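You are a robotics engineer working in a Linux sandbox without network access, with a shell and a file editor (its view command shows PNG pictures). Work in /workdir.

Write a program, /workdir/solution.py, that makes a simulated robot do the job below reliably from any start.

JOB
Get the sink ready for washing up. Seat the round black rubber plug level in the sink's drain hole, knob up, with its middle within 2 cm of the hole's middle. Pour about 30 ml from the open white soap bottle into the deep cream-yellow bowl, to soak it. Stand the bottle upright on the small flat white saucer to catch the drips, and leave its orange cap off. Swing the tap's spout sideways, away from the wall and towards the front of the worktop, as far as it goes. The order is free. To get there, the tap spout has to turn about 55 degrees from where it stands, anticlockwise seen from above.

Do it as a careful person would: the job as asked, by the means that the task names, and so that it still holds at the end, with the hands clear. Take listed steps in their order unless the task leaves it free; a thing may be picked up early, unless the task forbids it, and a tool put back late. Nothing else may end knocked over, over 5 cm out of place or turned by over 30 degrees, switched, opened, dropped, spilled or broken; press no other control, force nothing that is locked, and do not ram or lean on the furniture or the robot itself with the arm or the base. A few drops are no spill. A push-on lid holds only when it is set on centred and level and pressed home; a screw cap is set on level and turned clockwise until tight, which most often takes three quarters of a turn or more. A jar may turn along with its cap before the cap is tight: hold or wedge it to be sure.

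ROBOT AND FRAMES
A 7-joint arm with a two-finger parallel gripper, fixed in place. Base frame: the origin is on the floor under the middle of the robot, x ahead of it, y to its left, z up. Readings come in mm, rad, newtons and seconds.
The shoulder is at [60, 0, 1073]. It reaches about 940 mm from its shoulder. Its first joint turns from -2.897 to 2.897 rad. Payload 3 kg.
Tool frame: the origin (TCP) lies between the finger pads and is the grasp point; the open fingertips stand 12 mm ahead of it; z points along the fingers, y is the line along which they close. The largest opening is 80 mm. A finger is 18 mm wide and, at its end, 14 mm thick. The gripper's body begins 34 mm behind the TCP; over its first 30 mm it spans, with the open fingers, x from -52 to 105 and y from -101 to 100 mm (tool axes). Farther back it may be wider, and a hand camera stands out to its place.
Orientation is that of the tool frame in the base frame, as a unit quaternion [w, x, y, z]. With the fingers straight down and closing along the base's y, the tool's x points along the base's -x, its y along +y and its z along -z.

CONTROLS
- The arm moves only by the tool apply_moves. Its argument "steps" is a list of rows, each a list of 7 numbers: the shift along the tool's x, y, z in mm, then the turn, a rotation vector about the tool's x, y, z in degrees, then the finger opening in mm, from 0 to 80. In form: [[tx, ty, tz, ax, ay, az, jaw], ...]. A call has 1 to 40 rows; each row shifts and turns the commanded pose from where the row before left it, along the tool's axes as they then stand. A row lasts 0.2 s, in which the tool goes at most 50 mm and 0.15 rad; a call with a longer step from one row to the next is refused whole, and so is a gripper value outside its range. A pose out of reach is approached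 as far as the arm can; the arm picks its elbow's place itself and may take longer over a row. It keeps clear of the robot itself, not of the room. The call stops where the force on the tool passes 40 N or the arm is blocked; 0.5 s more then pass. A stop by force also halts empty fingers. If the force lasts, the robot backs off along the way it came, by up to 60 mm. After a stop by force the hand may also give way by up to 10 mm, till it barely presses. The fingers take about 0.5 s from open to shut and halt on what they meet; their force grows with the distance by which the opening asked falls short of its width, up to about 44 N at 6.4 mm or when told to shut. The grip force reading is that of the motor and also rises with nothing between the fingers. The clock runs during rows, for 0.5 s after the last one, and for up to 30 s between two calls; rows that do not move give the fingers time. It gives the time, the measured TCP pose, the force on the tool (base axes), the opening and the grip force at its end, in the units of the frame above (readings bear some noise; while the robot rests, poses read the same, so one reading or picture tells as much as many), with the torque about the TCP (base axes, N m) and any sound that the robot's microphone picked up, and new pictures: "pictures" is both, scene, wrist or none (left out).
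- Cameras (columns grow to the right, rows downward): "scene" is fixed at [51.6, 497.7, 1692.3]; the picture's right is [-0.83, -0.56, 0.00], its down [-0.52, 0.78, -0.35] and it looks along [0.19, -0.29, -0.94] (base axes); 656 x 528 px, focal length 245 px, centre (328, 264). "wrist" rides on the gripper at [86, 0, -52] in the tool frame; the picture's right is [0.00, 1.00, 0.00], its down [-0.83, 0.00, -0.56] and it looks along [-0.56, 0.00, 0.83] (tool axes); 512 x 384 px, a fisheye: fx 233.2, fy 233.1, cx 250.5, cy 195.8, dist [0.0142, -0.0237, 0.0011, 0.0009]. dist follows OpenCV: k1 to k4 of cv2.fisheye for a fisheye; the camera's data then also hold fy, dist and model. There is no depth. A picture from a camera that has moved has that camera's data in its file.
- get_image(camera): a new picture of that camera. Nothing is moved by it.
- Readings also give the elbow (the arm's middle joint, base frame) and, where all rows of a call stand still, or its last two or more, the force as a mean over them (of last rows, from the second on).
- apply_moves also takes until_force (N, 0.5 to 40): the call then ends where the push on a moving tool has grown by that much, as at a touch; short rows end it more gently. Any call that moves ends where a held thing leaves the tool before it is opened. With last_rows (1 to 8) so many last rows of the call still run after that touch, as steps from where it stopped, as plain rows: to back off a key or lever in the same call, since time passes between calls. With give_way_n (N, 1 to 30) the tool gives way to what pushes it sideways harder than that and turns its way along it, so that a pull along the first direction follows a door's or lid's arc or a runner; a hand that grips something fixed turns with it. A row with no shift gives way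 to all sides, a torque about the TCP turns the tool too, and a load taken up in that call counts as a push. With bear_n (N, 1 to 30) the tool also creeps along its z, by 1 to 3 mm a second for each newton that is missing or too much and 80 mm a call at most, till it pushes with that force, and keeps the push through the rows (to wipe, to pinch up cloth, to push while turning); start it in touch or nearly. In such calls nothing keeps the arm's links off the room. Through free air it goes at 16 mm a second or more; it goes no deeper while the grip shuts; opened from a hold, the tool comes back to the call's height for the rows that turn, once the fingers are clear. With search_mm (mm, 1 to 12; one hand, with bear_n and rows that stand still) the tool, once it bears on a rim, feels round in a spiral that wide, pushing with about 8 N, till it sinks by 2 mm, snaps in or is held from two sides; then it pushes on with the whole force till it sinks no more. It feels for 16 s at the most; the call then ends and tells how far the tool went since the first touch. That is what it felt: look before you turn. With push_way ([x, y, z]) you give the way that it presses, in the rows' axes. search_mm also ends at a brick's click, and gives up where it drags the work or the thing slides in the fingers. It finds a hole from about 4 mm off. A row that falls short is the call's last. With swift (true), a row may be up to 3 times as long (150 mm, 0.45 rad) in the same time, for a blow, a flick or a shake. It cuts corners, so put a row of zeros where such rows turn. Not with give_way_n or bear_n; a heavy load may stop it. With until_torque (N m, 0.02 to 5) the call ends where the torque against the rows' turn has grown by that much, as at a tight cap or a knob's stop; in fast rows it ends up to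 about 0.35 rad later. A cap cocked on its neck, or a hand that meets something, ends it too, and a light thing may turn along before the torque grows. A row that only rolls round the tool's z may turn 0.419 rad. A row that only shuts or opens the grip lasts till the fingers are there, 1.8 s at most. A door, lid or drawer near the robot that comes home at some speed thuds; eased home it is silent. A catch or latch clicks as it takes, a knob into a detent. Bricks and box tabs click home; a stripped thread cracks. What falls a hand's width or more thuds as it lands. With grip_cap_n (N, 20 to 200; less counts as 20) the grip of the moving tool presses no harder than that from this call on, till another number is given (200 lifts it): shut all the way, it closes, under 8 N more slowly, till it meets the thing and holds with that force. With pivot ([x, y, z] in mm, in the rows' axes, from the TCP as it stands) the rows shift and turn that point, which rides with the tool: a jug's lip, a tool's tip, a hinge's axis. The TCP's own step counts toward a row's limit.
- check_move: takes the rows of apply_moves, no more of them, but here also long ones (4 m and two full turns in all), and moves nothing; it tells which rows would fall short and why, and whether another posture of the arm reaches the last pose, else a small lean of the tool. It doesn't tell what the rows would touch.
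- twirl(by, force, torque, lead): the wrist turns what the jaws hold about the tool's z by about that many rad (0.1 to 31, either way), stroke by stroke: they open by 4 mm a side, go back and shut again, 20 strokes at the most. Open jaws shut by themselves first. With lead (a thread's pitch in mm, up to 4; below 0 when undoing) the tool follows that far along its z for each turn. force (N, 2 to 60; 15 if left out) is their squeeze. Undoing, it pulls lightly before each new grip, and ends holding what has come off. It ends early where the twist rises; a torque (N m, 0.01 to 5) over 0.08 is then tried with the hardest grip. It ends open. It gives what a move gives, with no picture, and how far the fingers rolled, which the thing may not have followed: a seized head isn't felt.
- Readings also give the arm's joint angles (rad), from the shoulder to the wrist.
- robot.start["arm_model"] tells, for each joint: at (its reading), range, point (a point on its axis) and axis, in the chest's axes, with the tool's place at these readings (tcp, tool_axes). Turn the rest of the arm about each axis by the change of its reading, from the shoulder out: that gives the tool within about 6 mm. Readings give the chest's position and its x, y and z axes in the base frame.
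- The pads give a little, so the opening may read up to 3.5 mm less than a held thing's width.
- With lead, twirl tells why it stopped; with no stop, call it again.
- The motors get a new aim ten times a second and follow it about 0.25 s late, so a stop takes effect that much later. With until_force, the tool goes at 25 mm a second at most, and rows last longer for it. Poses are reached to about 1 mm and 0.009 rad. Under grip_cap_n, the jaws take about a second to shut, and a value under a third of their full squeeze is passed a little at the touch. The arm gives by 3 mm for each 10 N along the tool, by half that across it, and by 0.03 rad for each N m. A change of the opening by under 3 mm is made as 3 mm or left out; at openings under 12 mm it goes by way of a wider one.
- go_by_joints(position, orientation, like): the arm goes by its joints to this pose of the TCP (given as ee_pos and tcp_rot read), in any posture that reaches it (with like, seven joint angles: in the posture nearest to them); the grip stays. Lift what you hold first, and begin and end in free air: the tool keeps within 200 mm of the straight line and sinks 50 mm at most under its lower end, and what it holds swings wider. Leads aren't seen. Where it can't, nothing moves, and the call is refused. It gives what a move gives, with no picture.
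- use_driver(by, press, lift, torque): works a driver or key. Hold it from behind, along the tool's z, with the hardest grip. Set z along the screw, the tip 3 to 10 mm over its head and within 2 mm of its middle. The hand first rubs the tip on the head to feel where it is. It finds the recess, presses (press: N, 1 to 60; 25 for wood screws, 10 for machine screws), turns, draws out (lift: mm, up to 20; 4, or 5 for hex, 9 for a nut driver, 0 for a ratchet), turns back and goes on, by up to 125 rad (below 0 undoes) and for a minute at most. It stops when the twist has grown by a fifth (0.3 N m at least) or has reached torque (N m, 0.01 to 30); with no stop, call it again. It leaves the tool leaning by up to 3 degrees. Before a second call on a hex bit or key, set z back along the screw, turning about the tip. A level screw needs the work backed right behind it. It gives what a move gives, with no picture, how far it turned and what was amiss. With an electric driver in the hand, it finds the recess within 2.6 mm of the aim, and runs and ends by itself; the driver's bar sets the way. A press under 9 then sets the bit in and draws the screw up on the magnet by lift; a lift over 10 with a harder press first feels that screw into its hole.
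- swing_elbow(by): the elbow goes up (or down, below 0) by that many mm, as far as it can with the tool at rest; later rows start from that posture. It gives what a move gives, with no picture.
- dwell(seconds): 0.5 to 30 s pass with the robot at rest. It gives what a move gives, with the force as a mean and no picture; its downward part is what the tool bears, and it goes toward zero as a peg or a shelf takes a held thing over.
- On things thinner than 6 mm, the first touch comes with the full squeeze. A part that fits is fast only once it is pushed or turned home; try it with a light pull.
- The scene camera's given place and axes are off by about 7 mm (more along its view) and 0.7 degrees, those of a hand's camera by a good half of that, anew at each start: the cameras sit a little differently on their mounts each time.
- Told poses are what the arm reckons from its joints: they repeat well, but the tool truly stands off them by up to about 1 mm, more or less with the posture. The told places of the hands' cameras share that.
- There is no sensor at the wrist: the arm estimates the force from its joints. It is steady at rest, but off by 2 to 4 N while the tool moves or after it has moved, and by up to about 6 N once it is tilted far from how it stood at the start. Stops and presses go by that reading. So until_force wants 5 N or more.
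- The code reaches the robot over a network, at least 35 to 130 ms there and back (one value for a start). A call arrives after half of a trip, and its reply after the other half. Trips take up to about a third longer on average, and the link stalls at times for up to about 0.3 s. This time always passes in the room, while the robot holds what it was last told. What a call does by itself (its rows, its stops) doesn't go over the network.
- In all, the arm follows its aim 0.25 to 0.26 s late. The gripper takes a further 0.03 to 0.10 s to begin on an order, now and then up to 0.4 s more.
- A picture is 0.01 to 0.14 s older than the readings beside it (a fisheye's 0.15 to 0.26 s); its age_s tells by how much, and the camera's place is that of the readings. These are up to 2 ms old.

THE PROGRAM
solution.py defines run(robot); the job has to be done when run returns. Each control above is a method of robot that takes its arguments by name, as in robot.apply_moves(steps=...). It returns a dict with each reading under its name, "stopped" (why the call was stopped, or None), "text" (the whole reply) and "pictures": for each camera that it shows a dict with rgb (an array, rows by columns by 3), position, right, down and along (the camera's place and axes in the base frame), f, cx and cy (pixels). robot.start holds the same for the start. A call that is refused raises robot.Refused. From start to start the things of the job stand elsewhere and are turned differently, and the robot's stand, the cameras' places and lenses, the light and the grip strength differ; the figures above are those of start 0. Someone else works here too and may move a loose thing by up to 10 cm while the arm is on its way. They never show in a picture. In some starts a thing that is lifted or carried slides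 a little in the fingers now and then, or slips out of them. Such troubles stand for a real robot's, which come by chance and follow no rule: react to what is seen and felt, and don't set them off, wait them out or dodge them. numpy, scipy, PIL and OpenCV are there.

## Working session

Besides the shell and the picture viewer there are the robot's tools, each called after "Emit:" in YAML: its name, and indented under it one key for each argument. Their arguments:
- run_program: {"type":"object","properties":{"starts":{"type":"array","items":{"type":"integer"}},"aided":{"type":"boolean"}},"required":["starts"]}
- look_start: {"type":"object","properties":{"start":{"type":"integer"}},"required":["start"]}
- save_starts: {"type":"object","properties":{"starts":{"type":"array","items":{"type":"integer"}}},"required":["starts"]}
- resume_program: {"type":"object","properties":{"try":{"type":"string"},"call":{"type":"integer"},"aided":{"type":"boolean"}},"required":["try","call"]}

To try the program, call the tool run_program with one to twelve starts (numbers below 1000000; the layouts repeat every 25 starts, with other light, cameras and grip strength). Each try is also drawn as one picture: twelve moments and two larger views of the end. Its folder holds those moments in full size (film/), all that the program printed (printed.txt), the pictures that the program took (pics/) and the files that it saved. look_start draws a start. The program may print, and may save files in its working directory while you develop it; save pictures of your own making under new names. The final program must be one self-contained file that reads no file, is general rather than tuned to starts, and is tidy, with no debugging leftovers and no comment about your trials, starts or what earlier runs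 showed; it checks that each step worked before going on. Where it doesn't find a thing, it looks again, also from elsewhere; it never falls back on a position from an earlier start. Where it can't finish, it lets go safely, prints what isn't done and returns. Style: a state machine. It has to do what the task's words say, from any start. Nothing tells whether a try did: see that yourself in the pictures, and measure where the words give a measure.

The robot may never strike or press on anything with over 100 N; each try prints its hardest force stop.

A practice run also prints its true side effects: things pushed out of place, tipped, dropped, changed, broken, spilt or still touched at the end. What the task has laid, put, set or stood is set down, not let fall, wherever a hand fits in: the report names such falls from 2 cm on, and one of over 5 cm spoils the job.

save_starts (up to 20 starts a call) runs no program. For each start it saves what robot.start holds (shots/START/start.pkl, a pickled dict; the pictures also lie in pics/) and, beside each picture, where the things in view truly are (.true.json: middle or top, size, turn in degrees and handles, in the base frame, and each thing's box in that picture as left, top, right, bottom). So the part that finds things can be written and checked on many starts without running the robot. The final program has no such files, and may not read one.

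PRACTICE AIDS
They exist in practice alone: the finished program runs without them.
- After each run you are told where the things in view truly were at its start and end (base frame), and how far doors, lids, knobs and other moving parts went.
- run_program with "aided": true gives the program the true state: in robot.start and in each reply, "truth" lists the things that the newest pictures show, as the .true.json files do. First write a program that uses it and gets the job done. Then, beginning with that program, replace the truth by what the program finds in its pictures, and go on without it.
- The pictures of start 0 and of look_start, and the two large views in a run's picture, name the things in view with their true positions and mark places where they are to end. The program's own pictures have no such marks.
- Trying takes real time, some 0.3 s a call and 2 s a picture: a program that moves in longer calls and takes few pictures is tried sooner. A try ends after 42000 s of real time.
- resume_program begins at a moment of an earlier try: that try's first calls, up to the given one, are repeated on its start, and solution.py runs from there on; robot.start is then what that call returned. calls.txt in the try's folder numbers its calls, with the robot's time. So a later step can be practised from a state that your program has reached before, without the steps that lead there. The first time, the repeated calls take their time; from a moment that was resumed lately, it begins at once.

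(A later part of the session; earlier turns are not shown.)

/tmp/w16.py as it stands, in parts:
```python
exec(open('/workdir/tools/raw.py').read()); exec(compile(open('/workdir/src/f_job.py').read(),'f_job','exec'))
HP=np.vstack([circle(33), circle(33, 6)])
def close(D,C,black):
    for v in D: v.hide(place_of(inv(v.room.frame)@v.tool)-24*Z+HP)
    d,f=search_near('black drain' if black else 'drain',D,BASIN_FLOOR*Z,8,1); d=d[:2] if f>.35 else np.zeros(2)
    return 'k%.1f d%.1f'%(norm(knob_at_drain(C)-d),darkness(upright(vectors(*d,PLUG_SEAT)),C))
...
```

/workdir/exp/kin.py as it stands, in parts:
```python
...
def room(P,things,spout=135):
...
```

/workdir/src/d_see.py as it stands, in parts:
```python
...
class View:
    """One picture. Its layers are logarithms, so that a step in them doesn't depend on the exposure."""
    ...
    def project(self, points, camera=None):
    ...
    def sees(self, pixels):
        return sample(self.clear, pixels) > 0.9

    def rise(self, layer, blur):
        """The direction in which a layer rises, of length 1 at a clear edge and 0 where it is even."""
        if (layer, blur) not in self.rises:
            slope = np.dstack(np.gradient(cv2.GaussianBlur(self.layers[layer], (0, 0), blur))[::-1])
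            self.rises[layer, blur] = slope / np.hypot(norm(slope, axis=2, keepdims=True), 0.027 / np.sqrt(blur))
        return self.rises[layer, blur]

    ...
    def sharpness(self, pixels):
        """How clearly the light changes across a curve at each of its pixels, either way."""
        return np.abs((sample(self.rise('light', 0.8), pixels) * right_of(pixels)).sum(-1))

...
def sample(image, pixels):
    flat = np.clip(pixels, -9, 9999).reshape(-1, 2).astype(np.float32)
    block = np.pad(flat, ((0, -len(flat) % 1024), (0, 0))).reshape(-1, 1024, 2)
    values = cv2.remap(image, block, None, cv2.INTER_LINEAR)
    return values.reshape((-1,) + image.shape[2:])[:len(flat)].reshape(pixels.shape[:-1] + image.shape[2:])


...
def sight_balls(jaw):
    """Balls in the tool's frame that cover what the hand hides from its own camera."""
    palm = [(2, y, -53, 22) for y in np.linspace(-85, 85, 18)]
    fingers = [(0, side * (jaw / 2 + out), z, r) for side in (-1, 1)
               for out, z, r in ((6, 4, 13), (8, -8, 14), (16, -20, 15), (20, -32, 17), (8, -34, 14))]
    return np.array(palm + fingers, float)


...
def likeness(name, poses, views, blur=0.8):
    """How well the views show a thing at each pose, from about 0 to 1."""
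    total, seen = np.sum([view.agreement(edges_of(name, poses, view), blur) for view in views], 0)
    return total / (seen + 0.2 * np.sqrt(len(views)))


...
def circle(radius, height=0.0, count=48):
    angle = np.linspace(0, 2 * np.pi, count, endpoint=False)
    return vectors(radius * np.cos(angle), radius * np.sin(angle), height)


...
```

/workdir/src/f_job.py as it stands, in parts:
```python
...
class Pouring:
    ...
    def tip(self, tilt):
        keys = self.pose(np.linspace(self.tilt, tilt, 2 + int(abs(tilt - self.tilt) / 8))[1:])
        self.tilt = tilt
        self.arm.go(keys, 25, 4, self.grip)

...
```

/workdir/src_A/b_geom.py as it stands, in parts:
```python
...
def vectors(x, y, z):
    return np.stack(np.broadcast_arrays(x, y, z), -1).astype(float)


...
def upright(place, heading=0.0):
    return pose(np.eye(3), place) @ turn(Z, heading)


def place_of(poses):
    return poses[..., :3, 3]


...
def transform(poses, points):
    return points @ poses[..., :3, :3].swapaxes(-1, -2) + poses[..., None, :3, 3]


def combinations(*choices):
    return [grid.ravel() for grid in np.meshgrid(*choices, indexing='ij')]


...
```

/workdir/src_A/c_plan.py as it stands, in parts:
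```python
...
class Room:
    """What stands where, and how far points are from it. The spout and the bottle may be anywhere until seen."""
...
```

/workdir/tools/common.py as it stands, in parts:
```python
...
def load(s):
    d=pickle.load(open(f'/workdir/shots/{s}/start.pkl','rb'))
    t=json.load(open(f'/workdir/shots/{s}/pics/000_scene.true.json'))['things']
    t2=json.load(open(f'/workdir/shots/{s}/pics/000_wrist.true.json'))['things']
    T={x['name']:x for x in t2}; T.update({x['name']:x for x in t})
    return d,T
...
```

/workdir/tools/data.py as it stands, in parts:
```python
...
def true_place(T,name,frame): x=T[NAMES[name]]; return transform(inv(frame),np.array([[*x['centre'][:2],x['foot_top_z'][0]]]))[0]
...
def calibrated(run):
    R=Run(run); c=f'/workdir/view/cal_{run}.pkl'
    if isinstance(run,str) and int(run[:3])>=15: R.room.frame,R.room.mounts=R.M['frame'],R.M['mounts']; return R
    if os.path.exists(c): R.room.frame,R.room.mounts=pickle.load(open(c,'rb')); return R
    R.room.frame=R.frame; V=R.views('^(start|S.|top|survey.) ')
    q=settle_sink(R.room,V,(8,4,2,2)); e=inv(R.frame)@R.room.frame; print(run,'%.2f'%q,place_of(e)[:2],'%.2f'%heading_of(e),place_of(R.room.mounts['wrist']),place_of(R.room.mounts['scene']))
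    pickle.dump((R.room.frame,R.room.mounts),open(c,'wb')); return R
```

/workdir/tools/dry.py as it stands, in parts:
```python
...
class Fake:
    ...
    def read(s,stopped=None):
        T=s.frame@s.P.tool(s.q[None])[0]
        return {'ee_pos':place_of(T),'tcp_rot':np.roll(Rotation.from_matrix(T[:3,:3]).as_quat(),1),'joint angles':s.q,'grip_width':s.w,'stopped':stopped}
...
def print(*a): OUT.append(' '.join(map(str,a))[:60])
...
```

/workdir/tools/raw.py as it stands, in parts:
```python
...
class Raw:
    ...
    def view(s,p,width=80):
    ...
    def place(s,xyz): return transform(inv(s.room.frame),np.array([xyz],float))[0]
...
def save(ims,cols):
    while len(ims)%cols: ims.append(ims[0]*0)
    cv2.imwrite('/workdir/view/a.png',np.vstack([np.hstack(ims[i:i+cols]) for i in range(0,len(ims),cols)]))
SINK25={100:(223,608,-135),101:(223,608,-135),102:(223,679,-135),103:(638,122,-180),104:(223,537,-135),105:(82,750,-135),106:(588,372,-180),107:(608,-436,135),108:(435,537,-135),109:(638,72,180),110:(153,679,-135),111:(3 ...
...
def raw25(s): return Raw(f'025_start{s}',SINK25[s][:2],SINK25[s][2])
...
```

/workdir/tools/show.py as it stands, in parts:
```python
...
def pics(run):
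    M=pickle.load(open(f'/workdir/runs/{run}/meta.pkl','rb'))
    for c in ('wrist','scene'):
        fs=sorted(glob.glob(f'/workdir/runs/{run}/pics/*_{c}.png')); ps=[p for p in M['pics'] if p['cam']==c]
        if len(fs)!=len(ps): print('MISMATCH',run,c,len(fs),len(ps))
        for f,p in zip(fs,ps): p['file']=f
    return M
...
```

View /workdir/view/a.png

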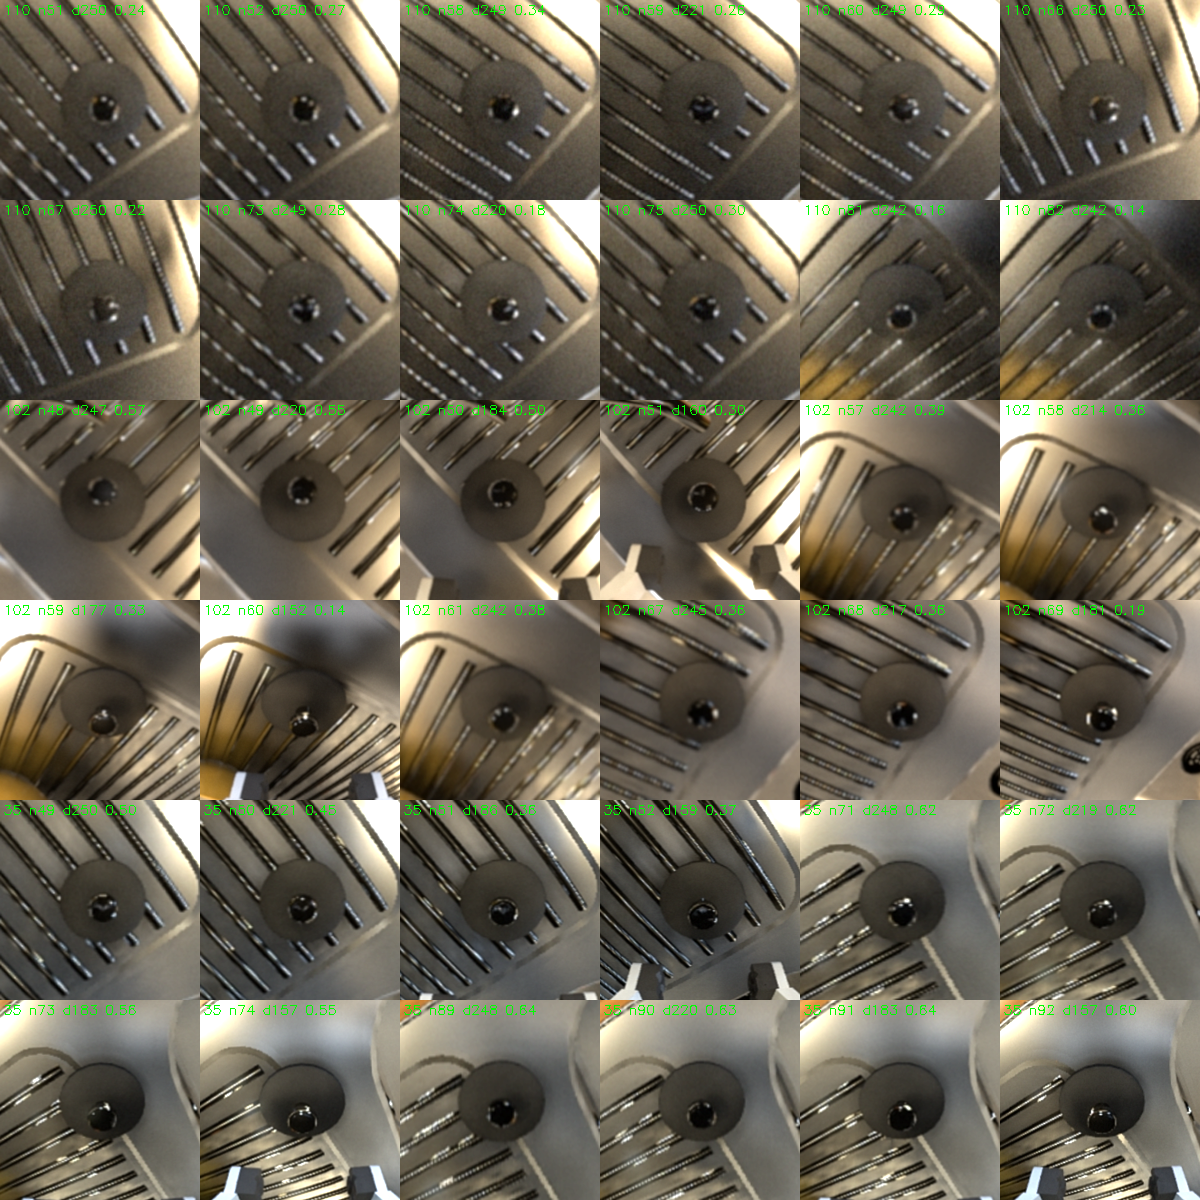

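```bash
cd /workdir && sed -n '/SECOND PART/,$p' runs/026_start102/log.txt | grep -E "STATE|PLAN|PRINT|search (plug|black|drain)|plug_in_drain|knob_at|TOUCH plug|OFFSET| grasp apply" | grep -v -E "STATE (choose|recover|close_in|grasp)" | cut -c1-170 | sed -e "s/{'bowl.*'plug'/plug/" | sed -n 18,75p; for s in 35 108; do echo == $s; sed -n '/SECOND PART/,$p' runs/026_start$s/log.txt | grep -E "STATE plan|PLAN|PRINT|knob_at|TOUCH plug|OFFSET" | cut -c1-170 | sed -e "s/{'bowl.*'plug'/plug/"; done
```

```text
   search plug 1 [-138.1 -297.1  902. ] 0.67 true [-136.1 -298.1  902. ]
   search plug 1 [-138.3 -297.1  902. ] 0.67 true [-136.1 -298.1  902. ]
   search plug 1 [-138.5 -297.5  902. ] 0.54 true [-136.1 -298.1  902. ]
   search plug 1 [-138.9 -297.8  902. ] 0.52 true [-136.1 -298.1  902. ]
412 grasp apply2 t 581.5 p [-138.6 -297.8  926.6] z [  0 -17 -98] F [-0.8 -0.4  0.5] w 19.4 39.9   
414 grasp apply2 t 583.7 p [-138.6 -297.5  939.8] z [  0 -17 -98] F [-1.1 -0.3 -0.3] w 19.4 40.4   
STATE seat_plug plug
   search black drain 3 [  2.7   3.2 749. ] 0.70 true None
OFFSET (np.float64(7.797815023629775), np.float64(4.493782466614707))
TOUCH plug 762.9 true [  7.8   8.9 763. ]
   knob_at_drain [-22. -11.] true [ 11.4  11.1 746. ] 21
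PRINT Once more: the plug has tipped in the drain.
STATE plan_grasp plug plug: [-22, -11, 759]} 189.0
PLAN BY_KNOB -157.5 2.8 [ 0.3  0.  -0.9] roll -1.0
451 grasp apply2 t 642.6 p [-21.8 -10.9 782.9] z [-32 -12 -94] F [-1.3 -1.7  1. ] w 0.0 30.1   
PRINT grasp: the fingers have shut to 0 mm, which is not on the plug
STATE survey None
   plug_in_drain [  2.6  -0.  763. ] tilt 9.0/0.36 true [ 12.1  11.8 746. ] 21
   search plug 2 [ 149.3 -617.3  902. ] 0.59 true [ 12.1  11.8 746. ]
   search plug 2 [ -5.1  -3.7 749. ] 0.46 true [ 12.1  11.8 746. ]
   search plug 2 [ 139.5 -603.5  902. ] 0.57 true [ 12.1  11.8 746. ]
   search plug 2 [ 94.7  77.8 749. ] 0.47 true [ 12.1  11.8 746. ]
   search plug 2 [ 156.8 -609.8  902. ] 0.59 true [ 12.1  11.8 746. ]
   search plug 2 [107.7  69.9 749. ] 0.42 true [ 12.1  11.8 746. ]
   search plug 2 [ 152.9 -609.   902. ] 0.57 true [ 12.1  11.8 746. ]
   search plug 2 [-15.2 -22.7 749. ] 0.39 true [ 12.1  11.8 746. ]
   search plug 2 [ 146.  -603.6  902. ] 0.48 true [ 12.1  11.8 746. ]
   search plug 2 [-123.6 -131.2  749. ] 0.46 true [ 12.1  11.8 746. ]
   search plug 2 [ 137.2 -597.1  902. ] 0.49 true [ 12.1  11.8 746. ]
   search plug 2 [-122.8 -128.9  749. ] 0.41 true [ 12.1  11.8 746. ]
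   search plug 2 [ 137.  -602.3  902. ] 0.50 true [ 12.1  11.8 746. ]
   search plug 2 [ -9.5  11.7 749. ] 0.40 true [ 12.1  11.8 746. ]
   search plug 2 [ 138.9 -601.4  902. ] 0.47 true [ 12.1  11.8 746. ]
   search plug 2 [-12.3   3.3 749. ] 0.54 true [ 12.1  11.8 746. ]
   search plug 2 [ 139.8 -599.5  902. ] 0.48 true [ 12.1  11.8 746. ]
   search plug 2 [-12.6  -7.2 749. ] 0.49 true [ 12.1  11.8 746. ]
   search plug 2 [ 137.6 -590.6  902. ] 0.51 true [ 12.1  11.8 746. ]
   search plug 2 [-10.2 -11.9 749. ] 0.44 true [ 12.1  11.8 746. ]
   search plug 2 [ 137.  -585.2  902. ] 0.58 true [ 12.1  11.8 746. ]
   search plug 2 [ -5.  -12.9 749. ] 0.44 true [ 12.1  11.8 746. ]
   search plug 2 [ 140.7 -588.3  902. ] 0.56 true [ 12.1  11.8 746. ]
   search plug 2 [ -2.2 -14.5 749. ] 0.40 true [ 12.1  11.8 746. ]
   search plug 2 [ 145.4 -594.9  902. ] 0.49 true [ 12.1  11.8 746. ]
   search plug 2 [ 93.7  74.7 749. ] 0.43 true [ 12.1  11.8 746. ]
   search plug 2 [ 150.7 -605.1  902. ] 0.54 true [ 12.1  11.8 746. ]
   search plug 2 [ 97.1  77.9 749. ] 0.41 true [ 12.1  11.8 746. ]
STATE plan_grasp plug plug: [157, -610, 902]} 189.0
PLAN BY_RIM -186.0 4.8 [-0.3  0.  -0.9] roll -1.0
480 grasp apply2 t 718.8 p [ 155.5 -610.   930.7] z [ 34  -3 -94] F [0.6 0.8 0.1] w 0.0 30.8   
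PRINT grasp: the fingers have shut to 0 mm, which is not on the plug
STATE survey None
   plug_in_drain [  0.1 -18.  763. ] tilt 28.7/0.00 true [ 12.1  11.8 746. ] 21
   search plug 2 [ 150.5 -617.8  902. ] 0.59 true [ 12.1  11.8 746. ]
   search plug 2 [ -6.7  -1.6 749. ] 0.44 true [ 12.1  11.8 746. ]
   search plug 2 [ 140.1 -605.2  902. ] 0.57 true [ 12.1  11.8 746. ]
   search plug 2 [ 95.1  77.9 749. ] 0.49 true [ 12.1  11.8 746. ]
   search plug 2 [ 156.7 -612.7  902. ] 0.57 true [ 12.1  11.8 746. ]
   search plug 2 [-15.  -13.4 749. ] 0.44 true [ 12.1  11.8 746. ]
== 35
STATE plan_grasp plug plug: [-1, -2, 763]} 190.5
PLAN BY_KNOB 150.0 4.1 [ 0.2  0.  -1. ] roll -1.0
TOUCH plug 902.2 true [-104.2 -225.6  902. ]
STATE plan_grasp plug plug: [-106, -227, 902]} 190.5
PLAN BY_KNOB 150.0 6.6 [ 0.  0. -1.] roll -1.0
OFFSET (np.float64(-8.066991102922087), np.float64(-3.9904454068908013))
TOUCH plug 763.5 true [ -6.6  -3.6 762. ]
   knob_at_drain [-16.  -6.] true [-11.5  -5.7 746. ] 24
PRINT Once more: the plug has tipped in the drain.
STATE plan_grasp plug plug: [-16, -6, 759]} 190.5
PLAN BY_KNOB -172.5 2.4 [ 0.3  0.  -0.9] roll -1.0
TOUCH plug 910.7 true [-108.4 -225.6  898. ]
STATE plan_grasp plug plug: [-114, -223, 902]} 190.5
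PLAN BY_KNOB -30.0 5.8 [ 0.  0. -1.] roll 1.0
TOUCH plug 763.2 true [  1.9   0.6 763. ]
   knob_at_drain [0. 4.] true [  1.9   0.6 763. ] 1
PRINT All done.
== 108
STATE plan_grasp plug plug: [2, -1, 763]} 189.0
PLAN BY_KNOB 172.5 2.2 [ 0.2  0.  -1. ] roll -1.0
TOUCH plug 901.8 true [-126.7 -226.4  902. ]
STATE plan_grasp plug plug: [-128, -228, 902]} 189.0
PLAN BY_KNOB -30.0 7.3 [ 0.  0. -1.] roll 1.0
OFFSET (np.float64(2.620299112841918), np.float64(8.610112226866724))
TOUCH plug 763.0 true [  0.3   8.9 763. ]
   knob_at_drain [ 4. 19.] true [  2.4  13.9 744. ] 21
PRINT Once more: the plug has tipped in the drain.
STATE plan_grasp plug plug: [4, 19, 759]} 189.0
PLAN BY_KNOB 157.5 2.2 [ 0.3  0.  -0.9] roll -1.0
TOUCH plug 901.5 true [-126.7 -229.2  902. ]
STATE plan_grasp plug plug: [-129, -229, 902]} 189.0
PLAN BY_KNOB -30.0 7.4 [ 0.  0. -1.] roll 1.0
TOUCH plug 762.8 true [ -1.9  -0.3 763. ]
   knob_at_drain [-1.  0.] true [ -1.9  -0.3 763. ] 0
PRINT All done.
```

```bash
cd /workdir && export OMP_NUM_THREADS=1 OPENBLAS_NUM_THREADS=1 && cat /tmp/w16.py | cut -c1-240; cat > /tmp/x2.py <<'E'
exec(open('/workdir/tools/raw.py').read())
ims=[]
for run in ('026_start102','026_start35','026_start108'):
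    R=calibrated(run); k=0
    for i,p in enumerate(R.pics):
        if p['tag']=='seat_plug' and p['cam']=='wrist' and p['grip'] is None:
            t=true_place(p['T'],'plug',R.room.frame)
            v=R.view(p); c=v.project(np.array([[0,0,770.]]))[0]
            im=cv2.imread(p['file']); d=norm(place_of(v.camera)-(0,0,770)); s=int(233*150/d)
            im=cv2.resize(cv2.getRectSubPix(im,(s,s),tuple(map(float,c))),(200,200),interpolation=cv2.INTER_CUBIC)
            im=np.clip(im.astype(float)*1.5,0,255).astype('u1')
            cv2.putText(im,'%s n%d d%d %d,%d'%(run[9:],p['n'],d,*t[:2]),(3,14),0,.45,(0,255,0),1); ims.append(im); k+=1
save(ims,6)
E
python /tmp/x2.py
```

```text
exec(open('/workdir/tools/raw.py').read()); exec(compile(open('/workdir/src/f_job.py').read(),'f_job','exec'))
HP=np.vstack([circle(33), circle(33, 6)])
def close(D,C,black):
    for v in D: v.hide(place_of(inv(v.room.frame)@v.tool)-24*Z+HP)
    d,f=search_near('black drain' if black else 'drain',D,BASIN_FLOOR*Z,8,1); d=d[:2] if f>.35 else np.zeros(2)
    return 'k%.1f d%.1f'%(norm(knob_at_drain(C)-d),darkness(upright(vectors(*d,PLUG_SEAT)),C))
def fp(V,black,sent):
    j=Job.__new__(Job); j.things={}; j.seated=False; j.black_chrome=black; j.plug_sent=sent; ok=j.find_plug(V); return ok,j.things['plug'].round(),j.seated,j.upset
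o=[]
for run in sys.argv[1:]:
    if run.isdigit():
        R=raw25(int(run)); V=[R.view(p) for p in surveys(R)[0]]; black=chrome_is_black(V)
        if black: print(run,'first',fp(V,black,False),fp(V,black,True),'true',R.place((*PLUG25[int(run)],902)).round())
        z=[R.place(p['position']) for p in R.pics]; k=[i for i in range(len(z)) if R.pics[i]['cam']=='wrist' and z[i][2]<875 and norm(z[i][:2])<110]
        if run=='110' or not k: continue
        j=k[0]; o.append(run+' '+close([R.view(p,20) for p in R.pics[j-3:j]],[R.view(p,44) for p in R.pics[j+1:j+3]],black)); continue
    R=calibrated(run); k=[i for i,p in enumerate(R.pics) if p['tag']=='seat_plug']; V=[R.view(p) for p in R.pics if p['tag']=='survey'][:4]; black=chrome_is_black(V)
    if black: print(run,'first',fp(V,black,False))
    if not k: continue
    j=k[0]
    while j+1 in k: j+=1
    if R.pics[j]['width']<30: continue
    if black or run=='020_start34': print(run,'after',fp([R.view(p) for p in R.pics[j:] if p['tag']=='survey'][:4],black,True))
    o.append(run[-2:]+' '+close([R.view(p) for p in R.pics[j-5:j-2]],[R.view(p) for p in R.pics[j-1:j+1]],black))
print(' | '.join(o))
```

View /workdir/view/a.png

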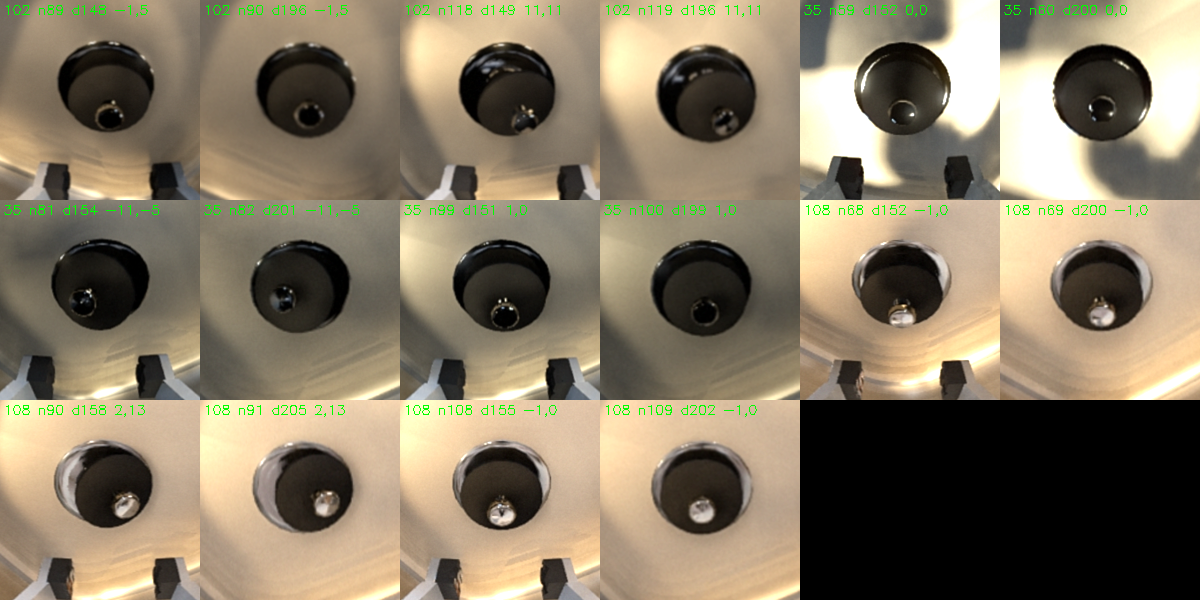

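```bash
cd /workdir && export OMP_NUM_THREADS=1 OPENBLAS_NUM_THREADS=1 && cat > /tmp/x3.py <<'E'
# collect close views
exec(open('/workdir/tools/raw.py').read())
A=[];B=[]
def lite(R,p):
    v=R.view(p); room=Room((0,0,0)); room.frame=R.room.frame; room.mounts=R.room.mounts
    return dict(p={k:x for k,x in p.items() if k in 'rgb position right down along f fy cx cy dist model n'.split()},frame=R.room.frame,mounts=R.room.mounts,tool=v.tool,width=p.get('width',44))
for d in sorted(glob.glob('/workdir/runs/0*/meta.pkl')):
    run=d.split('/')[-2]
    if int(run[:3])<15 or run[:3] in('018','019','021','022','024'): continue
    try: R=calibrated(run)
    except Exception as e: print(run,e); continue
    black=run.split('start')[1] in('35','102','110')
    for i,p in enumerate(R.pics):
        if p['cam']!='wrist' or 'sink plug' not in p['seen']: continue
        t=true_place(p['T'],'plug',R.room.frame); tilt=p['T']['sink plug'].get('tilt',0)
        if p['tag']=='close_in' and p.get('name')=='plug' and t[2]>895 and tilt<8 and norm(p['things']['plug']-t)<15: A.append((run,black,t,lite(R,p)))
        q=R.pics[i-1]
        if p['tag']=='seat_plug' and p['grip'] is None and q['tag']=='seat_plug' and q['grip'] is None and norm(t[:2])<30: B.append((run,black,t,tilt,[lite(R,q),lite(R,p)]))
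for s in SINK25:
    R=raw25(s); z=[R.place(p['position']) for p in R.pics]; k=[i for i in range(len(z)) if R.pics[i]['cam']=='wrist' and z[i][2]<875 and norm(z[i][:2])<110]
    if s==110 or not k: continue
    j=k[0]; B.append(('025_%d'%s,s==102,np.array([np.nan,0,0]) if s==102 else np.zeros(3),24 if s==102 else 0,[lite(R,p) for p in R.pics[j+1:j+3]]))
print(len(A),len(B),sum(a[1] for a in A)); pickle.dump((A,B),open('/tmp/close.pkl','wb'))
E
python /tmp/x3.py; cat > /tmp/x4.py <<'E'
exec(open('/workdir/tools/raw.py').read())
A,B=pickle.load(open('/tmp/close.pkl','rb'))
def mk(d):
    room=Room((0,0,0)); room.frame=d['frame']; room.mounts=d['mounts']; b=sight_balls(d['width'])
    return View(d['p'],room,d['tool'],(transform(inv(room.frame)@d['tool'],b[:,:3]),b[:,3]))
def knob_scores(places,views,w=1,blur=.8,radii=(14,19,24),h=25.5):
    scores=0
    for view in views:
        pixels=view.project(places[:,None,None]+np.array([circle(r,h,32) for r in (8.5,10,15,17)]))
        e=view.sharpness(pixels); ring=(e[:,:2].max(1)*view.sees(pixels).all(1)).mean(-1)
        disc=view.project(places[:,None]+np.vstack([circle(r,6,24) for r in radii]))
        rough=norm(sample(view.rise('light',blur),disc),axis=-1)
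        scores=scores+ring-w*np.median(rough,axis=-1)
    return scores/len(views)
E
```

```text
303 61 61
```

```bash
cd /workdir && export OMP_NUM_THREADS=1 OPENBLAS_NUM_THREADS=1 && cat > /tmp/x5.py <<'E'
exec(open('/tmp/x4.py').read())
def old(places,views):
    scores=0
    for view in views:
        pixels=view.project(places[:,None,None]+np.array([circle(r,26,32) for r in (8.5,10,15,17)])); e=view.sharpness(pixels)
        scores+=((e[:,:2].max(1)-e[:,2:].mean(1))*view.sees(pixels).all(1)).mean(-1)
    return scores/len(views)
F={'old':old,'w1':knob_scores,'w2':lambda p,v:knob_scores(p,v,2),'w1.5r':lambda p,v:knob_scores(p,v,1.5,radii=(16,21,26))}
name=sys.argv[1]
for name in sys.argv[1:]:
    f=F[name]; out=[]
    g=vectors(*combinations(*[np.arange(-24,25,1.5)]*2),0)
    for run,black,t,d in A[::2]:
        v=mk(d); s=f(t*(1,1,0)+(0,0,902)+g,[v]); far=norm(g,axis=1)>12
        out.append((black,norm(g[s.argmax()]),s[norm(g,axis=1)<5].max(),s[far].max()))
    o=np.array(out)
    for b in (0,1):
        x=o[o[:,0]==b]; print(name,'drainer black',b,'err pct',np.percentile(x[:,1],[50,90,97,100]),'score*100',np.percentile(x[:,2],[0,5,50])*100,'rival',np.percentile(x[:,3],[50,95,100])*100,'least margin %.2f'%(x[:,2]-x[:,3]).min())
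    g=vectors(*combinations(*[np.arange(-24,25,1)]*2),763); lev=[];tip=[]
    for run,black,t,tilt,ds in B:
        s=f(g,[mk(d) for d in ds]); k=g[s.argmax(),:2]; m=s.max()-s[norm(g[:,:2]-k,axis=1)>12].max()
        if tilt<8: lev.append((norm(k-t[:2]),m*100))
        else: tip.append('%s %s true %s m%.2f'%(run,k,t[:2],m))
    lev=np.array(lev); print(name,'level err',np.percentile(lev[:,0],[50,90,100]),'margin',np.percentile(lev[:,1],[0,10,50])); print('   ',' | '.join(tip))
E
python /tmp/x5.py old w1 & python /tmp/x5.py w2 w1.5r > /tmp/o2; wait; cat /tmp/o2
```

```text
old drainer black 0 err pct [ 2.1  3.4  7.5 19.6] score*100 [34.9 40.6 54.8] rival [34.5 45.4 50.1] least margin -0.02
old drainer black 1 err pct [3.  4.2 4.9 6.2] score*100 [36.  41.9 51.8] rival [32.7 40.5 42.5] least margin 0.02
old level err [3.  4.8 6.3] margin [ 9.6 13.2 17.6]
    020_start34 [-14.  -5.] true [-11.3  -3.6] m0.03 | 026_start102 [-22. -11.] true [11.4 11.1] m0.02 | 026_start108 [ 4. 19.] true [ 2.4 13.9] m0.12 | 026_start35 [-16.  -6.] true [-11.5  -5.7] m0.12 | 025_102 [14.  0.] true [nan  0.] m0.04
w1 drainer black 0 err pct [2.1 4.2 5.4 8.7] score*100 [29.7 44.4 52.7] rival [15.4 25.2 30.7] least margin 0.13
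w1 drainer black 1 err pct [3.4 4.7 5.5 6.2] score*100 [34.9 36.2 43.6] rival [14.8 24.  27.1] least margin 0.21
w1 level err [2.4 4.6 5.6] margin [13.5 23.3 35.1]
    020_start34 [-14.  -5.] true [-11.3  -3.6] m0.04 | 026_start102 [14. 14.] true [11.4 11.1] m0.11 | 026_start108 [ 2. 19.] true [ 2.4 13.9] m0.28 | 026_start35 [-15.  -6.] true [-11.5  -5.7] m0.22 | 025_102 [12.  1.] true [nan  0.] m0.10
w2 drainer black 0 err pct [2.1 4.5 6.  8.7] score*100 [-29.1  -4.2  10.3] rival [-26.7  -6.7   6.3] least margin 0.04
w2 drainer black 1 err pct [3.4 5.4 6.2 6.2] score*100 [-10.4  -9.7   0.5] rival [-30.3 -13.6  -6.2] least margin 0.16
w2 level err [ 2.7  5.  32.1] margin [ 0.5  5.8 17. ]
    020_start34 [17. 24.] true [-11.3  -3.6] m0.11 | 026_start102 [-24.  24.] true [11.4 11.1] m0.03 | 026_start108 [ 1. 19.] true [ 2.4 13.9] m0.03 | 026_start35 [-14.  -3.] true [-11.5  -5.7] m0.02 | 025_102 [12.  1.] true [nan  0.] m0.02
w1.5r drainer black 0 err pct [ 2.1  4.2  5.2 30.8] score*100 [ 1.5 21.1 35.6] rival [-4.2  9.2 18.4] least margin -0.04
w1.5r drainer black 1 err pct [3.4 4.7 4.8 5.4] score*100 [12.6 13.2 24.9] rival [-7.9  2.1  4.5] least margin 0.16
w1.5r level err [2.2 4.2 6.4] margin [ 8.8 19.3 30.5]
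    020_start34 [20. 20.] true [-11.3  -3.6] m0.00 | 026_start102 [-21. -13.] true [11.4 11.1] m0.01 | 026_start108 [ 4. 19.] true [ 2.4 13.9] m0.08 | 026_start35 [-15.  -6.] true [-11.5  -5.7] m0.13 | 025_102 [-24.  21.] true [nan  0.] m0.01
```

```bash
cd /workdir && export OMP_NUM_THREADS=1 OPENBLAS_NUM_THREADS=1 && cat > /tmp/x6.py <<'E'
exec(open('/tmp/x4.py').read())
g=vectors(*combinations(*[np.arange(-24,25,1)]*2),763)
VB=[[mk(d) for d in b[4]] for b in B]
def ks(places,views,w,u,h,radii):
    scores=0
    for view in views:
        pixels=view.project(places[:,None,None]+np.array([circle(r,h,32) for r in (8.5,10,15)]))
        e=view.sharpness(pixels); ring=((e[:,:2].max(1)-u*e[:,2])*view.sees(pixels).all(1)).mean(-1)
        disc=view.project(places[:,None]+np.vstack([circle(r,6,24) for r in radii]))
        scores=scores+ring-w*np.median(norm(sample(view.rise('light',.8),disc),axis=-1),axis=-1)
    return scores/len(views)
for w,u,h,radii in ((1,0,25.5,(14,19,24)),(.7,0,25.5,(14,19,24)),(.7,0,24,(14,19,24)),(.7,0,27,(14,19,24)),(.7,.4,25.5,(14,19,24)),(1,0,25.5,(12,16,20)),(1,0,24,(10,15,20))):
    lev=[];tip=[]
    for (run,black,t,tilt,ds),V in zip(B,VB):
        s=ks(g,V,w,u,h,radii); k=g[s.argmax(),:2]; m=s.max()-s[norm(g[:,:2]-k,axis=1)>12].max()
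        if tilt<8: lev.append((norm(k-t[:2]),m*100))
        else: tip.append('%s m%.2f'%(k,m))
    lev=np.array(lev); print(w,u,h,radii,'level err',np.percentile(lev[:,0],[50,90,100]),'margin',np.percentile(lev[:,1],[0,10,50]),' | '.join(tip))
E
cat > /tmp/x7.py <<'E'
exec(open('/tmp/x4.py').read())
g=vectors(*combinations(*[np.arange(-130,131,2.)]*2),0); out=[]
for run,black,t,d in A[::3]:
    v=mk(d); P=t*(1,1,0)+(0,0,902)+g; a=knob_scores(P,[v],1,radii=(12,16,20),h=24.5); b=likeness('plug',upright(P),[v]); r=norm(g,axis=1); row=[black]
    for s in (b,a,(a+b)/2): row+=[norm(g[r<24][s[r<24].argmax()]),s[r<5].max()*100,s[r>45].max()*100,s[r>12].max()*100]
    out.append(row)
o=np.array(out)
for b in (0,1):
    x=o[o[:,0]==b]
    for k,n in enumerate(('arcs','knob','both')):
        y=x[:,1+4*k:5+4*k]; print(b,n,'err',np.percentile(y[:,0],[50,90,100]),'score',np.percentile(y[:,1],[0,5,50]),'far rival',np.percentile(y[:,2],[50,95,100]),'least margin',(y[:,1]-y[:,3]).min().round())
E
python /tmp/x6.py & python /tmp/x7.py > /tmp/o2; wait; cat /tmp/o2
```

```text
1 0 25.5 (14, 19, 24) level err [2.4 4.5 5.6] margin [14.7 24.6 35.1] [-14.  -5.] m0.04 | [14. 14.] m0.11 | [ 2. 19.] m0.28 | [-15.  -6.] m0.22 | [12.  1.] m0.10
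0.7 0 25.5 (14, 19, 24) level err [2.4 4.5 5.6] margin [17.5 25.  34. ] [-14.  -5.] m0.10 | [14. 14.] m0.11 | [ 2. 19.] m0.32 | [-15.  -6.] m0.23 | [12.  1.] m0.09
0.7 0 24 (14, 19, 24) level err [2.1 3.3 5.6] margin [16.6 24.7 33.2] [-14.  -5.] m0.10 | [15. 14.] m0.11 | [ 2. 19.] m0.30 | [-14.  -5.] m0.24 | [15. -1.] m0.09
0.7 0 27 (14, 19, 24) level err [2.9 5.  7.8] margin [15.1 23.3 35. ] [-14.  -4.] m0.10 | [14. 14.] m0.11 | [ 1. 19.] m0.34 | [-15.  -6.] m0.22 | [12.  1.] m0.10
0.7 0.4 25.5 (14, 19, 24) level err [2.5 4.2 5. ] margin [14.6 22.8 29.7] [-14.  -5.] m0.02 | [14. 14.] m0.07 | [ 2. 19.] m0.22 | [-15.  -6.] m0.20 | [12.  1.] m0.06
1 0 25.5 (12, 16, 20) level err [3.2 4.6 6.4] margin [17.2 22.1 29.9] [-15.  -4.] m0.07 | [14. 15.] m0.24 | [ 4. 19.] m0.27 | [-16.  -5.] m0.17 | [14.  0.] m0.20
1 0 24 (10, 15, 20) level err [2.1 3.9 5.5] margin [12.9 18.  23.8] [-15.  -4.] m0.12 | [15. 14.] m0.18 | [ 3. 19.] m0.26 | [-15.  -6.] m0.12 | [15. -1.] m0.19
0 arcs err [2.  2.8 4.5] score [40.9 58.5 76.3] far rival [39.3 49.3 64.3] least margin -4.0
0 knob err [2.  4.5 8. ] score [29.9 34.9 44.2] far rival [43.8 63.8 69.2] least margin -31.0
0 both err [2.  2.8 4. ] score [36.2 49.7 59.4] far rival [24.  37.4 41. ] least margin 10.0
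1 arcs err [ 2.8  4.4 19. ] score [27.2 30.3 46. ] far rival [44.4 51.4 53.1] least margin -21.0
1 knob err [4.  4.6 7.2] score [28.6 28.7 39. ] far rival [46.  60.6 61.5] least margin -28.0
1 both err [2.8 4.  4. ] score [26.5 28.3 39.9] far rival [22.9 33.4 37.4] least margin 6.0
```

```bash
cd /workdir && for s in 102 35 108; do echo == $s; grep -E "FRAME|search (black )?drain|held_grip plug|TOUCH plug|OFFSET|knob_at" runs/026_start$s/log.txt | cut -c1-120 | awk '/FRAME/{if(++f!=2)next}1' | head -32; done
```

```text
== 102
FRAME err [ 1.3 -2.6  0. ] -0.06 [1.9 0.9 2.3]
TOUCH plug 902.8 true [ -82.4 -252.8  902. ]
   held_grip plug [-0.5 -3.2  0. ] piv 0.0 0.45
   held_grip plug [-1.2 -3.1  0.1] piv 0.0 0.30
   search black drain 3 [  0.7   5.  749. ] 0.78 true None
TOUCH plug 763.2 true [ -1.3   5.4 763. ]
   knob_at_drain [-2.  8.] true [ -1.3   5.4 762. ] 1
   held_grip plug [-1.2 -2.8 -1.1] piv 0.0 0.82
TOUCH plug 902.2 true [-102.9 -225.2  902. ]
   held_grip plug [-0.2 -3.5  1.3] piv 0.0 0.48
   held_grip plug [-1.  -3.6 -0.9] piv 0.0 0.31
   search black drain 3 [  2.7   3.2 749. ] 0.70 true None
OFFSET (np.float64(7.797815023629775), np.float64(4.493782466614707))
TOUCH plug 762.9 true [  7.8   8.9 763. ]
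   knob_at_drain [-22. -11.] true [ 11.4  11.1 746. ] 21
== 35
FRAME err [0.2 0.1 0. ] 0.01 [ 0.3  2.3 -0.4]
   held_grip plug [-0.2 -2.3  0.4] piv 0.0 0.82
   held_grip plug [-0.7 -2.3  0.2] piv 0.0 0.83
   search black drain 3 [ -1.1  -2.4 749. ] 0.86 true None
TOUCH plug 763.2 true [ -0.9   0.6 763. ]
   knob_at_drain [ 0. -3.] true [ -0.9   0.6 763. ] 0
   held_grip plug [-0.9 -2.5  0.1] piv 0.0 0.82
TOUCH plug 902.2 true [-104.2 -225.6  902. ]
   held_grip plug [-0.1 -2.3  0.5] piv 0.0 0.50
   held_grip plug [ 0.  -2.5 -0.5] piv 0.0 0.31
   search black drain 3 [  1.7   0.5 749. ] 0.75 true None
OFFSET (np.float64(-8.066991102922087), np.float64(-3.9904454068908013))
TOUCH plug 763.5 true [ -6.6  -3.6 762. ]
   knob_at_drain [-16.  -6.] true [-11.5  -5.7 746. ] 24
   held_grip plug [-7.9 -2.7  2. ] piv 0.0 0.40
TOUCH plug 910.7 true [-108.4 -225.6  898. ]
   held_grip plug [0.9 2.2 0.6] piv -0.0 0.52
   held_grip plug [4.6 1.8 3.9] piv 0.0 0.30
   search black drain 3 [  1.7   0.6 749. ] 0.76 true None
TOUCH plug 763.2 true [  1.9   0.6 763. ]
   knob_at_drain [0. 4.] true [  1.9   0.6 763. ] 1
== 108
FRAME err [1.9 0.3 0. ] 0.09 [ 1.4  1.1 -4.4]
TOUCH plug 902.1 true [ -81.4 -229.3  902. ]
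   held_grip plug [1.  2.5 1. ] piv -0.0 0.82
   held_grip plug [1.1 2.5 0.5] piv -0.0 0.83
   search drain 3 [  2.5  -0.7 749. ] 0.64 true None
TOUCH plug 762.5 true [ -1.9  -0.3 763. ]
   knob_at_drain [ 3. -1.] true [ -1.9  -0.3 763. ] 1
   held_grip plug [ 2.2 -2.2 -0.9] piv 0.0 0.83
TOUCH plug 901.8 true [-126.7 -226.4  902. ]
   held_grip plug [ 0.6  2.7 -1. ] piv -0.0 0.83
   held_grip plug [ 0.9  2.7 -0.5] piv -0.0 0.82
   search drain 3 [  1.9   0.4 749. ] 0.51 true None
OFFSET (np.float64(2.620299112841918), np.float64(8.610112226866724))
TOUCH plug 763.0 true [  0.3   8.9 763. ]
   knob_at_drain [ 4. 19.] true [  2.4  13.9 744. ] 21
   held_grip plug [-2.7 -0.6 -1.9] piv 0.0 0.79
TOUCH plug 901.5 true [-126.7 -229.2  902. ]
   held_grip plug [0.2 2.4 0.2] piv -0.0 0.83
   held_grip plug [0.5 2.6 0.2] piv -0.0 0.82
   search drain 3 [  1.9   0.6 749. ] 0.53 true None
TOUCH plug 762.8 true [ -1.9  -0.3 763. ]
   knob_at_drain [-1.  0.] true [ -1.9  -0.3 763. ] 0
```

```bash
cd /workdir && for d in runs/017_* runs/020_* runs/023_*; do echo -n "${d#runs/}: "; grep -E "held_grip plug|search (black )?drain|TOUCH plug 7" $d/log.txt | sed -e 's/ *held_grip plug //; s/piv [-0-9.]* //; s/ *search drain 3/D/; s/true None//; s/TOUCH plug [0-9.]* true/T/; s/ 7[0-9][0-9]\. \]/]/' | tr -s ' ' | tr '\n' ' ' | cut -c1-220; echo; done | grep -v '^$'
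```

```text
017_start1: [-1. -1.2 -0.7] 0.55 [-1.1 -1. 0.2] 0.82 [-1.4 -0.6 -0.2] 0.83 [-1.8 -1.3 -0.6] 0.69 D [ 0. -0.2] 0.48  [-1.3 -1.1 -0.2] 0.56 T [ 0.2 1.8] 
017_start11: [-0.3 1.3 0.1] 0.54 [-0.2 1.3 0.1] 0.83 [-0.2 1.2 0.3] 0.83 [-0.1 1.3 0.3] 0.83 D [ 1.6 0.7] 0.63  [ 0.3 1.4 -0.3] 0.80 T [ -0.2 0. ] 
017_start13: [ 0.2 2.1 -1.3] 0.82 [ 0.4 2.1 -1.4] 0.82 [ 0.3 2.4 -3.3] 0.82 [ 0.4 2.6 -3.1] 0.83 [ 0.1 2.2 -2.8] 0.83 D [ 0.3 1.8] 0.62  [ 0.8 2.2 -3.8] 0.79 T [ -1.4 0.8] 
017_start14: [ 0.4 2.3 -0.2] 0.59 [ 0.8 2.4 -0.8] 0.82 [ 1. 2.7 -0.7] 0.83 [ 0.9 2.5 -0.1] 0.83 D [ 0.8 1.3] 0.63  [ 0.9 2.7 -1. ] 0.80 T [ -0.3 -1.1] 
017_start16: [0.3 2.4 0.4] 0.70 [0.3 2.5 0.5] 0.82 [0.4 2.3 0.1] 0.83 [0.3 2.1 0.4] 0.83 D [ 2.1 0.5] 0.64  [0.6 2.5 0. ] 0.80 T [ -0.1 0.9] 
017_start19: [ 1.4 1.4 -0.7] 0.82 [ 1.8 1.1 -0.9] 0.82 [ 2.3 0.9 -1.7] 0.82 [ 2.6 1.1 -1.8] 0.83 [ 2.7 1.4 -1.8] 0.83 D [ 1.7 1.2] 0.57  [ 3.1 0.7 -2.1] 0.80 T [ 0.5 2. ] 
017_start20: [-0.9 1.7 0.5] 0.52 [0.7 2.5 0.3] 0.82 [1.1 2.7 0.2] 0.83 [0.5 2.5 0.3] 0.83 D [ 2.1 0.2] 0.63  [ 0.9 2.5 -0.2] 0.79 T [ -1.8 0.7] 
017_start22: [ 0.1 1.1 -1. ] 0.80 [-0.3 1.1 -0.9] 0.82 [ 0.2 0.9 -0.9] 0.83 [ 0.2 0.8 -1. ] 0.83 D [ 1.4 1.4] 0.66  [ 0.2 0.8 -1.2] 0.82 T [ 0.7 0.7] 
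017_start23: [ 0.9 2.8 -1.1] 0.59 [ 0.9 2.7 -1. ] 0.82 [ 1. 3. -1.1] 0.83 [ 0.7 2.6 -0.8] 0.83 D [ 1.8 0. ] 0.62  [ 0.9 2.8 -1.2] 0.80 T [ -0.7 -2. ] 
017_start24: [ 1.4 2.9 -0.2] 0.82 [ 1.8 2.5 -0.4] 0.83 [ 2. 2.7 -0.1] 0.83 D [ 1.9 0.2] 0.61  [ 1.8 2.8 -0.5] 0.80 T [ -3. 0.1] 
017_start4: [-0. 0.2 -0.1] 0.69 [ 0.5 0.1 -0.2] 0.82 [ 0.7 0.2 -0.1] 0.82 [ 0.3 -0. -0.3] 0.83 [ 0.5 0.6 -0.3] 0.83 D [ 0.7 0.6] 0.60  [ 0.7 0.3 -0.4] 0.80 T [ -0.2 2.2] 
017_start5: [ 0.7 0.8 -1. ] 0.82 [ 0.6 1.4 -1. ] 0.83 [ 1.3 1. -2.3] 0.83 D [ 0.9 0.6] 0.65  [ 1.2 0.8 -2.5] 0.81 T [ -0.9 0.7] 
020_start25: [-1. -0.4 -5.5] 0.66 [-0.8 -0.3 0.7] 0.82 [-1.1 -0.4 0.2] 0.83 [-1.2 -0.7 -0.8] 0.78 D [ -0.1 0.1] 0.52  [-1.1 -0.7 -0.9] 0.70 T [ 1.9 0.8] 
020_start27: [-0.4 -2.3 -0.1] 0.82 [-0.5 -2.2 -0.3] 0.82 [ 0. -2.1 1.2] 0.83 [-0.6 -2.1 1. ] 0.83 [-0.6 -1.8 -0.3] 0.75 D [ -1.3 -2. ] 0.52  [-0.6 -2.2 0.1] 0.70 T [ -0.9 0.5] 
020_start28: [-1.4 1.3 1.1] 0.69 [-1. 1.2 0.6] 0.83 [-0.2 1.2 -1.8] 0.83 [-0.1 1.1 -1.8] 0.83 D [ 2.1 0.4] 0.61  [-0. 1.1 -2. ] 0.82 T [ 0.4 -0. ] 
020_start31: [-0.3 1.6 2. ] 0.79 [0. 1.2 1.5] 0.79 [-0.1 1.6 1.8] 0.82 [0.2 1.4 1.7] 0.83 [0.2 1.5 1.3] 0.83 D [ 1.8 0.3] 0.54  [0.8 1.7 1.2] 0.71 T [ -0.6 0.6] 
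020_start32: [-1.1 -0.4 -1.5] 0.61 [-0.3 -1.1 0.9] 0.82 [-0.2 -0.8 0.9] 0.83 [-0.8 -0.6 0.4] 0.82 D [ 1.4 0.9] 0.44  [ 0.2 -1. 1.4] 0.54 T [ 1.9 1. ] 
020_start33: [ 2.1 3.2 -1.2] 0.81 [ 1.4 3.3 -0.4] 0.83 [1. 3.4 0. ] 0.83 D [ 1.9 1.2] 0.60  [ 1. 3.3 -0. ] 0.80 T [ -4.1 0.5] 
020_start34: [ 0.2 -1.1 -3.1] 0.76 [ 0.4 -1.1 -2. ] 0.83 [-0.1 -1.4 -2.5] 0.69 [-0.1 -1. -3.3] 0.64 D [ 0.7 0. ] 0.57  [ 7.1 -3.5 -6.7] 0.78 T [ -6.3 -2.6] 
020_start35: 
020_start37: [ 0.9 1.5 -1. ] 0.82 [ 1.5 1.6 -1. ] 0.83 [ 1.1 1.5 -1.2] 0.83 D [ 1.2 0.7] 0.63  [ 1.6 1.7 -1.1] 0.79 T [ -1.3 -0.4] 
020_start40: [ 0.7 2.5 -0.1] 0.64 [ 0.6 2.5 -0.2] 0.82 [ 1. 2.9 -0.2] 0.83 [1. 2.7 0.1] 0.83 D [ 2.2 0.5] 0.59  [ 1. 2.5 -0.5] 0.80 T [ -0.3 -0.5] 
020_start42: [ 1. -0.7 -6.2] 0.62 [ 0.2 -1.2 0. ] 0.82 [-0.3 -1.3 -0.1] 0.83 [ 0.1 -1. -1.1] 0.78 D [ -1. -0.5] 0.49  [-0.2 -1.1 -0.2] 0.64 T [ -1.4 1.6] 
020_start44: [ 1.7 1.2 -2.3] 0.74 [ 2.1 1.1 -4.8] 0.82 [ 2.3 1. -4.5] 0.83 [ 2.1 0.8 -4.3] 0.82 D [ 1.5 1.1] 0.66  [ 2.3 1. -4.3] 0.82 T [ -0.5 2.9] 
023_start35: [-0.1 -2.4 0.3] 0.83 [ 0.8 -2. 1.7] 0.83 D [ -2.3 -1.4] 0.17  T [ -0.5 1.7] 
023_start36: [-0.4 1.7 0. ] 0.82 [-0.5 1.5 -0.1] 0.83 D [ 1.5 0.8] 0.62  T [ 0. 0.3] 
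023_start39: [ 0.5 1.2 -0.3] 0.82 [ 0.4 1.2 -0.1] 0.83 D [ 1.5 1.1] 0.61  T [ 0. 0.7] 
```

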